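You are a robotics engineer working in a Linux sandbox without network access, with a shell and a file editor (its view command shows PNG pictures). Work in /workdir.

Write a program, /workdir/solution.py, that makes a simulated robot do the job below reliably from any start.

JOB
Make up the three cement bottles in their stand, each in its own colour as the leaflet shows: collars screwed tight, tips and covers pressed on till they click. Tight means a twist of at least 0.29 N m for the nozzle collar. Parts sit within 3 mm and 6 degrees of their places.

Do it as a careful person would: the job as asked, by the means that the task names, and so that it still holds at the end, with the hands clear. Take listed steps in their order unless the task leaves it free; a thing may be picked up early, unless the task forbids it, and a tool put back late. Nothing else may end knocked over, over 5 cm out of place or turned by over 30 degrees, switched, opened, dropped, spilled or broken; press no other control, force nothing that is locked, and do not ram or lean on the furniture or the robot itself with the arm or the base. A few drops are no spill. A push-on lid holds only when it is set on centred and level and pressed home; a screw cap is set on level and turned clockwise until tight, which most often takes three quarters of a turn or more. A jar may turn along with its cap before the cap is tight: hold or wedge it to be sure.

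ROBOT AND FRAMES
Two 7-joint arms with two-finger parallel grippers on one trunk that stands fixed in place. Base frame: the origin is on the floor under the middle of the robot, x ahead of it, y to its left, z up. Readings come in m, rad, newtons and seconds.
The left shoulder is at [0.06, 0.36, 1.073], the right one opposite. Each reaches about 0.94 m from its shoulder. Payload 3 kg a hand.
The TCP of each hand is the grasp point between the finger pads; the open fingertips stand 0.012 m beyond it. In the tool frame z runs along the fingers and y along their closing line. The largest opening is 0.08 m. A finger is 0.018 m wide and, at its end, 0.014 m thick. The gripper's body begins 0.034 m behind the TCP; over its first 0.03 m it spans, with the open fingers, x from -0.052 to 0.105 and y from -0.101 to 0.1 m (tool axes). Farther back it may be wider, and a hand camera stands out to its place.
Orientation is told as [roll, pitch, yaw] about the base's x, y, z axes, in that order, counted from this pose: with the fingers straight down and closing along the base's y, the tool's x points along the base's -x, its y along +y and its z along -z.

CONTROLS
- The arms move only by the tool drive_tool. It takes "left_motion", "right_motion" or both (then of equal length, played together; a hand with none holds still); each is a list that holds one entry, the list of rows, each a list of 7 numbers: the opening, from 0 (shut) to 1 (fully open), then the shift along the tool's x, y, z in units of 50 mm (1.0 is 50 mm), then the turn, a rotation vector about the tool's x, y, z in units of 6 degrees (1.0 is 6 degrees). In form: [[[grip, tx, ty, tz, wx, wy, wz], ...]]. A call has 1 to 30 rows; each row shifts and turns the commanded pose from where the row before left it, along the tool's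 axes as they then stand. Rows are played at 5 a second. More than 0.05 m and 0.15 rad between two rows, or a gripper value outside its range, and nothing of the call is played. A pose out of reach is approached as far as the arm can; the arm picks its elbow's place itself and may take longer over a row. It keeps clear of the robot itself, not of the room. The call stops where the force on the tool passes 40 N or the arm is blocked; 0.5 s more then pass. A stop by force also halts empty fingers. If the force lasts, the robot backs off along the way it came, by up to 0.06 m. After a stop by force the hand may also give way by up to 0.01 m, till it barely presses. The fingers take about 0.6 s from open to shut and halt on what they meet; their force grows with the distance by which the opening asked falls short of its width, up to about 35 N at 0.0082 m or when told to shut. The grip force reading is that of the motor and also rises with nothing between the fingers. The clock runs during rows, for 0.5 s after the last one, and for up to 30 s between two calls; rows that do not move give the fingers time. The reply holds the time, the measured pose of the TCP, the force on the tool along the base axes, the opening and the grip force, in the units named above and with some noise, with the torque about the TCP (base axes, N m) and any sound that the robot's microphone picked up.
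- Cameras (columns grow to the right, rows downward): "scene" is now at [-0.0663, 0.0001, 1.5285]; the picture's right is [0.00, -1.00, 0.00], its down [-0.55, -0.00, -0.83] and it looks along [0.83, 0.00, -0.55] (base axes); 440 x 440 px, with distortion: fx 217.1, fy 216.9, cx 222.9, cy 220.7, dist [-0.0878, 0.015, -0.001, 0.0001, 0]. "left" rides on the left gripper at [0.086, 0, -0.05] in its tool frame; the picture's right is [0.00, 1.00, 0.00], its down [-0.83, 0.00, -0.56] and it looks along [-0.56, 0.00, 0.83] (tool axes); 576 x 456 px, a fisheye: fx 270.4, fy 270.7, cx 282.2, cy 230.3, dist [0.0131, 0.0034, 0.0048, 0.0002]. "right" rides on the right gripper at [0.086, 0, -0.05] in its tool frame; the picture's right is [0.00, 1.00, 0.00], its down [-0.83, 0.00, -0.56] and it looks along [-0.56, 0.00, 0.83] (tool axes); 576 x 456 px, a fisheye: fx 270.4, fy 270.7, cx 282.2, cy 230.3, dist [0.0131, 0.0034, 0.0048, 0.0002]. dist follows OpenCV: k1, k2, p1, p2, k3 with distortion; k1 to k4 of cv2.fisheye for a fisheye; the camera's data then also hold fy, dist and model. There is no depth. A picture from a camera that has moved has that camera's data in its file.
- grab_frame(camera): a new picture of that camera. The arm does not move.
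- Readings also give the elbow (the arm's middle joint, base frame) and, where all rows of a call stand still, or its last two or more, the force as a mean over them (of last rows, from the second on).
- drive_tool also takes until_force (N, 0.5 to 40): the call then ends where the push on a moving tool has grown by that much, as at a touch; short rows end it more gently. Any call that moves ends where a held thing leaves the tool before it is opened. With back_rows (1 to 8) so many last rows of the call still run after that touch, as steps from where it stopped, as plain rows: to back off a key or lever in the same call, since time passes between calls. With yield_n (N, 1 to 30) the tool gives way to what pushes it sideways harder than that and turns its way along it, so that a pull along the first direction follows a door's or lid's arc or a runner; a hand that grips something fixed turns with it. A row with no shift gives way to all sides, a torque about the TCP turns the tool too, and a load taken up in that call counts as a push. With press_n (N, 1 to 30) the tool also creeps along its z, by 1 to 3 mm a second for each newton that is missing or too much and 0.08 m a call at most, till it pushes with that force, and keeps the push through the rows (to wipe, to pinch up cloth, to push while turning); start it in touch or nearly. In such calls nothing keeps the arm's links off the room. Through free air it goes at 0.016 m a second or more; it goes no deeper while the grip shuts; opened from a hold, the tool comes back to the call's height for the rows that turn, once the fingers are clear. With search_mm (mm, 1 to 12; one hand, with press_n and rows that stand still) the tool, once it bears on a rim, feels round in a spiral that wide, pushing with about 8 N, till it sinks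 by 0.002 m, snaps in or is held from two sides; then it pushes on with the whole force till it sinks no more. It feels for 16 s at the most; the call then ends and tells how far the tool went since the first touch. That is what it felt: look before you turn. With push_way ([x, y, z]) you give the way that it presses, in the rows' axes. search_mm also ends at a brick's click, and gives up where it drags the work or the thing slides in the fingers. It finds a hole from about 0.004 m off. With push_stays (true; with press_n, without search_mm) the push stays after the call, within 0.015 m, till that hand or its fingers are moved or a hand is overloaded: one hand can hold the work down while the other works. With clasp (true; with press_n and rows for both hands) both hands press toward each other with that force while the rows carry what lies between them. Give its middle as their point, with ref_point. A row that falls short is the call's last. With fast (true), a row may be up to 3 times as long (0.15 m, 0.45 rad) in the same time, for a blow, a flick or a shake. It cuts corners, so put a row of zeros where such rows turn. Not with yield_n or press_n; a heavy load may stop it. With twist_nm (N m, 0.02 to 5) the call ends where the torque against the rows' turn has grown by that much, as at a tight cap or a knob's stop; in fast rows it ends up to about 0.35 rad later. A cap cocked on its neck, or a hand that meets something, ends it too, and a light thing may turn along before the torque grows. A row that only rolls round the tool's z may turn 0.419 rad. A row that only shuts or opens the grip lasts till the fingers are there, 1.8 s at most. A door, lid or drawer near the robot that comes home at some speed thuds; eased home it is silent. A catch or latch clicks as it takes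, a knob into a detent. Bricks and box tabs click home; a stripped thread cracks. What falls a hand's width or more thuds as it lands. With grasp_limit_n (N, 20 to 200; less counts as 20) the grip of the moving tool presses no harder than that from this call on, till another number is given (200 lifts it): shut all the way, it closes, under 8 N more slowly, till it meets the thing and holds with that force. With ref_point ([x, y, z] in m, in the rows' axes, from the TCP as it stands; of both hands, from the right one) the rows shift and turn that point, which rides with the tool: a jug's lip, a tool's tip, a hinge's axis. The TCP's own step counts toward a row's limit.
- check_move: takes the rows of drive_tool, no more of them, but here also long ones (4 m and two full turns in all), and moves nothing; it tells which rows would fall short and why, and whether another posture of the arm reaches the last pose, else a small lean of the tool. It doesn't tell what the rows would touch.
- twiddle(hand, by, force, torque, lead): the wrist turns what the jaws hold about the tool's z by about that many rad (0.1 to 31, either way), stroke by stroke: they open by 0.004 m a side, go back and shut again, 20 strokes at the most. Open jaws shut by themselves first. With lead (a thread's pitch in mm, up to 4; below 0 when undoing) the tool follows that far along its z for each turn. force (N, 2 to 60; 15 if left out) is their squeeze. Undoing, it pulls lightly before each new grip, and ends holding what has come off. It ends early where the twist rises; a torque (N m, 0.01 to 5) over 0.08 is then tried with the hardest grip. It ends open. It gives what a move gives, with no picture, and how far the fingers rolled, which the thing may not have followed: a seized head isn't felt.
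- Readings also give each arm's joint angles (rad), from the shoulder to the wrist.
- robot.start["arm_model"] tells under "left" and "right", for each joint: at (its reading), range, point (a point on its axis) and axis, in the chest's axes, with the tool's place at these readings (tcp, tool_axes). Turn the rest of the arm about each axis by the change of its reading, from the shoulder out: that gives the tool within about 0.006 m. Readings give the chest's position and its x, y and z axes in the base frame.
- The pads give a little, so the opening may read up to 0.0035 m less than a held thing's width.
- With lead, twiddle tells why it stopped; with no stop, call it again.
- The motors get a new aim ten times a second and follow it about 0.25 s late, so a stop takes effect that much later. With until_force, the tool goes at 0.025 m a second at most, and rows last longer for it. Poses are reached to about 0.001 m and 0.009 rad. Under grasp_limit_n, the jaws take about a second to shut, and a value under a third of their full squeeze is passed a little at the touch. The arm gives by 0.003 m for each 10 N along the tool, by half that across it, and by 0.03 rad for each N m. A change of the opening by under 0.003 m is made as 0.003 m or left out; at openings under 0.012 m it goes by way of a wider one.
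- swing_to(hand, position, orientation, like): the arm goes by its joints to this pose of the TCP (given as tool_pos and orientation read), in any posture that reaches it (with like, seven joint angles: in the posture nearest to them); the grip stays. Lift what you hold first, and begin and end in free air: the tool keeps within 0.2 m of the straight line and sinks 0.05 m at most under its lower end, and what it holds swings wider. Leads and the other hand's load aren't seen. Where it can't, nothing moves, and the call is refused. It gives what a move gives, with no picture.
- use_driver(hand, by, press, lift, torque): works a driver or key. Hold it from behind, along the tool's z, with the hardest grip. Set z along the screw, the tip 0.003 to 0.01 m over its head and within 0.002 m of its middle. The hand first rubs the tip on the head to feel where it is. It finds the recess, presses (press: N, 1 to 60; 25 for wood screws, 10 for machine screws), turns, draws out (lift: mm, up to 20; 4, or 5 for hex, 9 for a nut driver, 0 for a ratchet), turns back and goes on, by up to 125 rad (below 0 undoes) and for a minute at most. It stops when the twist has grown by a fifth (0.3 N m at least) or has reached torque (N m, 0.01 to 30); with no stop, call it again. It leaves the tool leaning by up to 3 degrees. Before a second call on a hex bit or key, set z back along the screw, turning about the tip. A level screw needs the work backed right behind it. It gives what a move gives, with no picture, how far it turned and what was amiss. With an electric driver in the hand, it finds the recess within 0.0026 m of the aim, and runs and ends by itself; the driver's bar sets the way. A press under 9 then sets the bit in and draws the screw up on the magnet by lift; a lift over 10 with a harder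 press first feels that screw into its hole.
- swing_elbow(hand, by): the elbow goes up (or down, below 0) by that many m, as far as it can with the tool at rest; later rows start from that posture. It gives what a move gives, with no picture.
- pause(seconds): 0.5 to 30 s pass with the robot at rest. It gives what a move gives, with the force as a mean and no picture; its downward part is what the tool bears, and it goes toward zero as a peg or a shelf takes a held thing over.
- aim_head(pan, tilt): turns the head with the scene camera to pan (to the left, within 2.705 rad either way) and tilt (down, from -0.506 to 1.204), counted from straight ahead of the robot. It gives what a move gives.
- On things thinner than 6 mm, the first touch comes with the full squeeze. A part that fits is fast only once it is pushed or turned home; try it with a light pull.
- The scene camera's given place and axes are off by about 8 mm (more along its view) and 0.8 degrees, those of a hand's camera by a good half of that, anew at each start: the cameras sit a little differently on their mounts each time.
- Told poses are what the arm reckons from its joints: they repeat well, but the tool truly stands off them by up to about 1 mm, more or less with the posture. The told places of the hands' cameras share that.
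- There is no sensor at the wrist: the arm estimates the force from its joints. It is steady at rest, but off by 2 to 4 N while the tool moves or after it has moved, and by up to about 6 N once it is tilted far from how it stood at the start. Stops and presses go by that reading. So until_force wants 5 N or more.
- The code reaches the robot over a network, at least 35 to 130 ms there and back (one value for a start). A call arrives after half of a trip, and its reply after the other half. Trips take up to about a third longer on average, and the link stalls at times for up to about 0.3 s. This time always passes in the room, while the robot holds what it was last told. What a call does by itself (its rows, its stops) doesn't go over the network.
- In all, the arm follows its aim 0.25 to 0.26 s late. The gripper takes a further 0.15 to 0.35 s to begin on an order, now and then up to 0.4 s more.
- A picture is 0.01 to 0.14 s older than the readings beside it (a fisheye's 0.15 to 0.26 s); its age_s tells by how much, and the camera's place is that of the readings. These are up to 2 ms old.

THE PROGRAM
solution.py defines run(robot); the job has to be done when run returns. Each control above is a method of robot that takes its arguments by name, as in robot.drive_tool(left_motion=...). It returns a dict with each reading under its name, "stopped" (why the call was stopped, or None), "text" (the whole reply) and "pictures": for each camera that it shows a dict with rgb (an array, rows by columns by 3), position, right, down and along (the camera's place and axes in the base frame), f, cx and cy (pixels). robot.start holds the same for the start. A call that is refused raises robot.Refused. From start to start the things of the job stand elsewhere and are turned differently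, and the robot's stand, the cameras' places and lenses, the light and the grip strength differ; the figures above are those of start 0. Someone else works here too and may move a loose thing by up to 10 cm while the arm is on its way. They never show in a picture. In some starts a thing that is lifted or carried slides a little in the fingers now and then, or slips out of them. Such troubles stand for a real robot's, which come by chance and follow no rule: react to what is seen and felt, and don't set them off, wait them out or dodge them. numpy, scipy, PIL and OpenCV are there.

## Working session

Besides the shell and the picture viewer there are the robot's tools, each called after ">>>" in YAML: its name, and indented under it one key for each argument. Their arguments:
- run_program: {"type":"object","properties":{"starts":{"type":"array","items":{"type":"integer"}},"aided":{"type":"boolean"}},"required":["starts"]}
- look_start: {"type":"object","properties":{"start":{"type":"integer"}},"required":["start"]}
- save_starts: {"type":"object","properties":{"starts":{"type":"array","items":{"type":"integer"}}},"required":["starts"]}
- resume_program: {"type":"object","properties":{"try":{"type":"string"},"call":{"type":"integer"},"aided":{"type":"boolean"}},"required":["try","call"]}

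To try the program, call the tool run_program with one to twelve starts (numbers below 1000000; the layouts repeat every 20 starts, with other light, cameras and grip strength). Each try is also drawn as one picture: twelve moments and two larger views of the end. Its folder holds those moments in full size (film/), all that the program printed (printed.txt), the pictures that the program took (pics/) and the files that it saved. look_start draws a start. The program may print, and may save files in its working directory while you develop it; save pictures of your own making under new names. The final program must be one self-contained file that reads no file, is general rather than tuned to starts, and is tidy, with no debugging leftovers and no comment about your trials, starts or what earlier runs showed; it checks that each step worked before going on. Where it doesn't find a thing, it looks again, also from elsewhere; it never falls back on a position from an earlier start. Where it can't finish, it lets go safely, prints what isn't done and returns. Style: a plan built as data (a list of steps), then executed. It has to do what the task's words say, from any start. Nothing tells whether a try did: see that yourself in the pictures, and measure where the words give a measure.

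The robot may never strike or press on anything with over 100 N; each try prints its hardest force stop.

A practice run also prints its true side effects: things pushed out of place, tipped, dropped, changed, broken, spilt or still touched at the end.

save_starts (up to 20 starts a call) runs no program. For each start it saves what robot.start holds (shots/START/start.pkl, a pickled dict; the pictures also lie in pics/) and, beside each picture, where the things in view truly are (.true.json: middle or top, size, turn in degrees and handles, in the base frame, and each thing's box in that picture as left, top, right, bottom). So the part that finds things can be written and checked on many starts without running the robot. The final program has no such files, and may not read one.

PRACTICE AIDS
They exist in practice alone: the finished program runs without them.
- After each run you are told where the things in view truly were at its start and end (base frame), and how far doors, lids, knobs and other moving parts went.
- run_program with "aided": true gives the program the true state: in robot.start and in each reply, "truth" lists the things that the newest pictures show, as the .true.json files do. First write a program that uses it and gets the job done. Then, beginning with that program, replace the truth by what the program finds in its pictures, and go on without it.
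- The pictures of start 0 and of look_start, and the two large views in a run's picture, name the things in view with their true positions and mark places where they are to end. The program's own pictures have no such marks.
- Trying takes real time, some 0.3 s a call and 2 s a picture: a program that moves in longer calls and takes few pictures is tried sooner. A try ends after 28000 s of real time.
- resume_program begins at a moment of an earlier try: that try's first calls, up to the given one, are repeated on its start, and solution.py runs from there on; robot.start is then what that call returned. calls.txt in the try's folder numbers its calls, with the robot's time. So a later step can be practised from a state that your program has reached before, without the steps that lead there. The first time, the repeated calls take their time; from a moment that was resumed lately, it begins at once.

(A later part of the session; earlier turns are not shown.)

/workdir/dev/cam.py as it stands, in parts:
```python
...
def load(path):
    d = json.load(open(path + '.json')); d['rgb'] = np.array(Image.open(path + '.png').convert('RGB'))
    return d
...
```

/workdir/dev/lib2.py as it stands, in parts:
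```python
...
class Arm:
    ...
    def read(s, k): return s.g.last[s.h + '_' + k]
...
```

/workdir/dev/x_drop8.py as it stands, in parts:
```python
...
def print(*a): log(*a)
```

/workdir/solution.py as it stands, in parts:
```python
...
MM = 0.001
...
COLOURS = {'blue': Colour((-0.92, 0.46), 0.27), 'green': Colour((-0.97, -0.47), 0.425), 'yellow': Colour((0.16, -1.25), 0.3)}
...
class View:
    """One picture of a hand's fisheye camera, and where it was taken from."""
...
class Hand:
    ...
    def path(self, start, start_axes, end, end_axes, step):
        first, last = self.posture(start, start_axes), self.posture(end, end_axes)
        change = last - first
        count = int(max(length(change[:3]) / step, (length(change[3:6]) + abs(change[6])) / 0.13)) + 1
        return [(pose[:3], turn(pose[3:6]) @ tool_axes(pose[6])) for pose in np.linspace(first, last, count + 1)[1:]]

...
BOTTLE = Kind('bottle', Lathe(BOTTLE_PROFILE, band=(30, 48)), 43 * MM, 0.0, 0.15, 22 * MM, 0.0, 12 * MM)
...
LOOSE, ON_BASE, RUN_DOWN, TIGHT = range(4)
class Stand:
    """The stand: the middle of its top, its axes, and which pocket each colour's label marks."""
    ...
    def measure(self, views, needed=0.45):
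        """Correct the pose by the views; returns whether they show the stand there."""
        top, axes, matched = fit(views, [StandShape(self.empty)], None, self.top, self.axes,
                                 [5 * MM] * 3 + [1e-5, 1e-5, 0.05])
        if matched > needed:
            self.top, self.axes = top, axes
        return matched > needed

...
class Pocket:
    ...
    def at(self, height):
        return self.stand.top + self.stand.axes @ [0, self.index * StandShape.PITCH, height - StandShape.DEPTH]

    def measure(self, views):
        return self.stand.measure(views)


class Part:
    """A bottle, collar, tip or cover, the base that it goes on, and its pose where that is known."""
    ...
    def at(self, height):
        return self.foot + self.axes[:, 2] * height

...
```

View /workdir/runs/055_start4716/film.png

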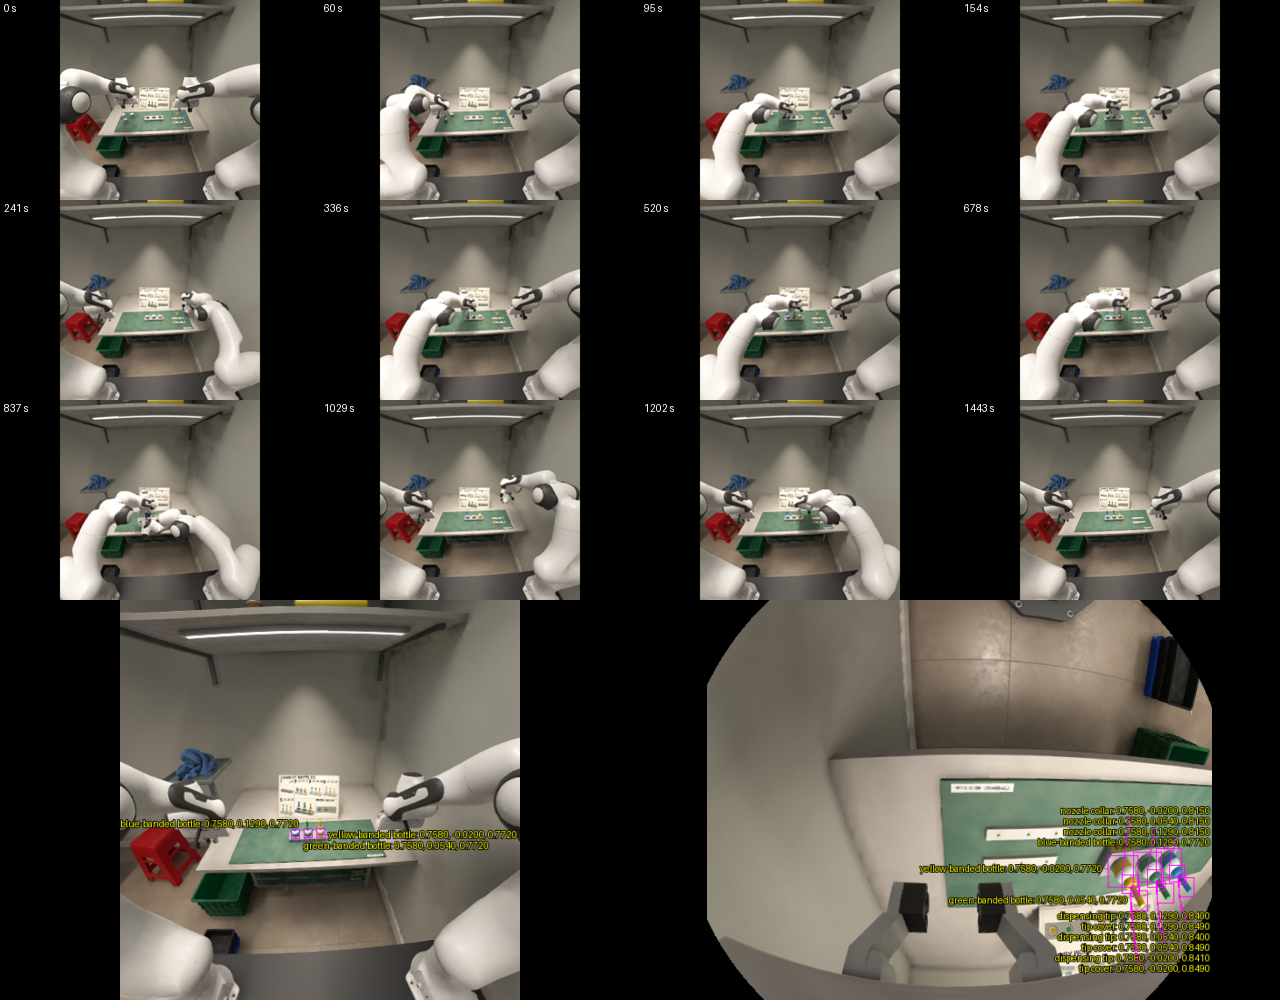

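```bash
cd /workdir && cat runs/055_start4716/pics/$(ls runs/055_start4716/pics | grep json | sort -n | tail -1); echo; sed -n '/^class View/,/def project/p' src/b_vision.py | head -50; grep -l "stand ok" runs/05[0-2]*/log.txt | head -0; grep -hE "stand ok" runs/05[0-2]*/log.txt | grep -vE "0\.75[456], 0\.05[456]" | grep -v "\[\]" | head
```

```text
{"position": [0.6709, 0.059, 0.9178], "right": [0.501, 0.8654, -0.0064], "down": [0.4702, -0.266, 0.8415], "along": [0.7266, -0.4247, -0.5402], "f": 270.4, "cx": 282.2, "cy": 230.3, "fy": 270.7, "dist": [0.0131, 0.0034, 0.0048, 0.0002], "model": "fisheye", "age_s": 0.218}
class View:
    """One picture of a hand's fisheye camera, and where it was taken from."""
    GLINT = cv2.getStructuringElement(cv2.MORPH_ELLIPSE, (7, 7))

    def __init__(self, picture, origin, axes):
        self.origin, self.axes = origin, axes
        self.focus = np.array([picture['f'], picture['fy']])
        self.centre = np.array([picture['cx'], picture['cy']])
        self.dist = np.array(picture['dist'])
        self.rgb = cv2.GaussianBlur(picture['rgb'].astype(np.float32), (0, 0), 0.6)
        logs = np.log(self.rgb + 6)
        chroma = logs[..., [0, 2]] - logs[..., 1:2]
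        usable = chroma[::3, ::3][((self.rgb.min(2) > 40) & (self.rgb.max(2) < 245))[::3, ::3]]
        white = np.array([0.02, -0.07])
        for spread in (0.22, 0.15, 0.12):
            white = np.median(usable[length(usable - white) < spread], 0)
        self.paint = {}
        for name, (tint, faintest) in COLOURS.items():
            share = (chroma - white) @ tint / np.dot(tint, tint)
            stray = np.abs((chroma - white) @ [tint[1], -tint[0]]) / np.dot(tint, tint)
            paint = np.clip(4 * (share - faintest), 0, 1) * np.clip(3 - 6 * stray / share.clip(0.1), 0, 1)
            self.paint[name] = cv2.morphologyEx(paint.astype(np.float32), cv2.MORPH_CLOSE, self.GLINT)
        self.paint['black'] = -logs.mean(2)
        self.paint['grey'] = np.clip(2 - length(chroma - white) / 0.1, 0, 1).astype(np.float32) * (self.rgb.max(2) > 25)

    def stretch(self, angle):
        return 1 + sum(k * angle ** (2 * n + 2) for n, k in enumerate(self.dist))

    def project(self, points):
```

```bash
cd /workdir && cat > /tmp/endfit.py <<'E'
import json,glob,os,sys
from PIL import Image
exec(open('/workdir/solution.py').read())
np.set_printoptions(suppress=True,precision=1)
def view(f):
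    j=json.load(open(f[:-4]+'.json')); j['rgb']=np.array(Image.open(f))[...,:3]
    return View(j,np.array(j['position']),np.array([j['right'],j['down'],j['along']]).T)
for d in sys.argv[1:]:
    fs=sorted(glob.glob(d+'/pics/*_left.png'),key=lambda f:int(os.path.basename(f).split('_')[0]))
    vs=[view(f) for f in fs[-2:]]
    st=Stand(np.array([.756,.055,.755]),0.0); st.empty=set(); st.pockets=dict(blue=1,green=0,yellow=-1)
    ok=st.measure(vs); ok=st.measure(vs)
    out=[]
    for c in COLOURS:
        p=Part(BOTTLE,c,Pocket(st,c)); p.state=ON_BASE; p.foot=p.base.at(0)
        s=p.measure(vs); out.append((c,s,(p.foot-p.base.at(0))/MM))
    print(d,ok,st.top/MM,out)
E
python3 /tmp/endfit.py runs/055_start4716 runs/055_start4202 runs/054_start2006
python3 - <<'E'
from PIL import Image, ImageDraw
sets=[('4404',['974_right','996_right','999_right','1003_right','1069_right','1081_right']),('4505',['1159_right','1178_right','1182_right','1189_right','1206_right','1326_right'])]
W,H=432,342
im=Image.new('RGB',(W*3,H*4)); i=0
for s,names in sets:
  for n in names:
    p=Image.open(f'/workdir/runs/055_start{s}/pics/{n}.png').convert('RGB').resize((W,H)); ImageDraw.Draw(p).text((4,4),s+' '+n,fill='yellow'); im.paste(p,(W*(i%3),H*(i//3))); i+=1
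im.save('/tmp/v1.png')
E
```

```text
runs/055_start4716 True [756.2  54.9 750.7] [('blue', np.True_, array([ 1. , -0.8, -0.1])), ('green', np.True_, array([-0.1, -1. ,  0.8])), ('yellow', np.True_, array([0.4, 0.3, 0.7]))]
runs/055_start4202 True [754.7  54.4 760.1] [('blue', np.True_, array([-0. ,  0.1,  0.3])), ('green', np.True_, array([ 0. , -0.3,  0.1])), ('yellow', np.True_, array([ 0.7, -0.2,  0. ]))]
runs/054_start2006 True [757.9  55.5 752.6] [('blue', np.True_, array([ 0.3,  0.1, -0.2])), ('green', np.True_, array([-0. ,  0.1,  0.3])), ('yellow', np.True_, array([0.1, 0.1, 1.4]))]
```

View /tmp/v1.png

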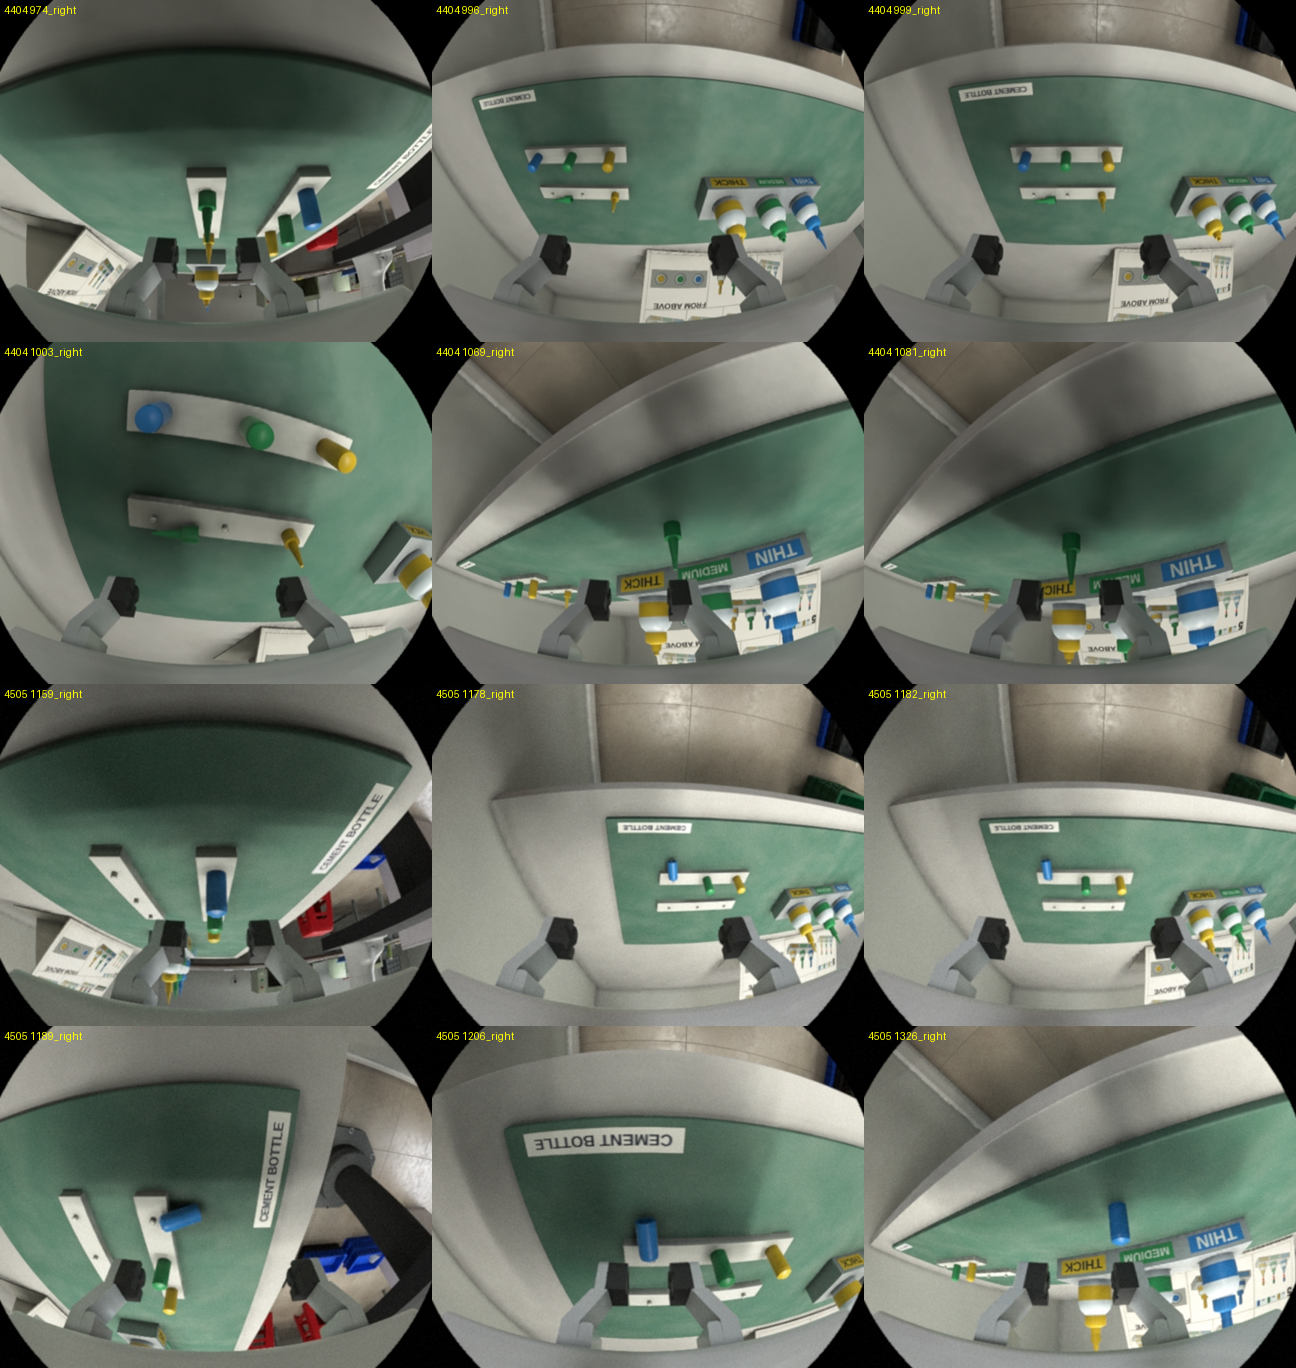

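```bash
cd /workdir && cmp solution.py runs/055_start5351/solution.py && cmp solution.py runs/054_start2006/solution.py && echo same; grep -nE "open\(|pickle|truth|import os|STOP_AT|RESUME" solution.py | grep -v ease_open; cat runs/05[45]_*/printed.txt | grep -oE "about [0-9.]+" | sort | sed -n '1p;$p'; grep -hvE "took a twist|All three" runs/05[45]_*/printed.txt
```

```text
same
about 0.40
about 0.60
stand the yellow bottle in its pocket: the yellow bottle stopped 17 mm short of the floor of its pocket
press the green tip on: the green tip is not between the fingers
press the green tip on: the right hand fell short of its aim
press the green tip on: the green tip is not between the fingers
press the blue cover on: the blue cover is not between the fingers
```

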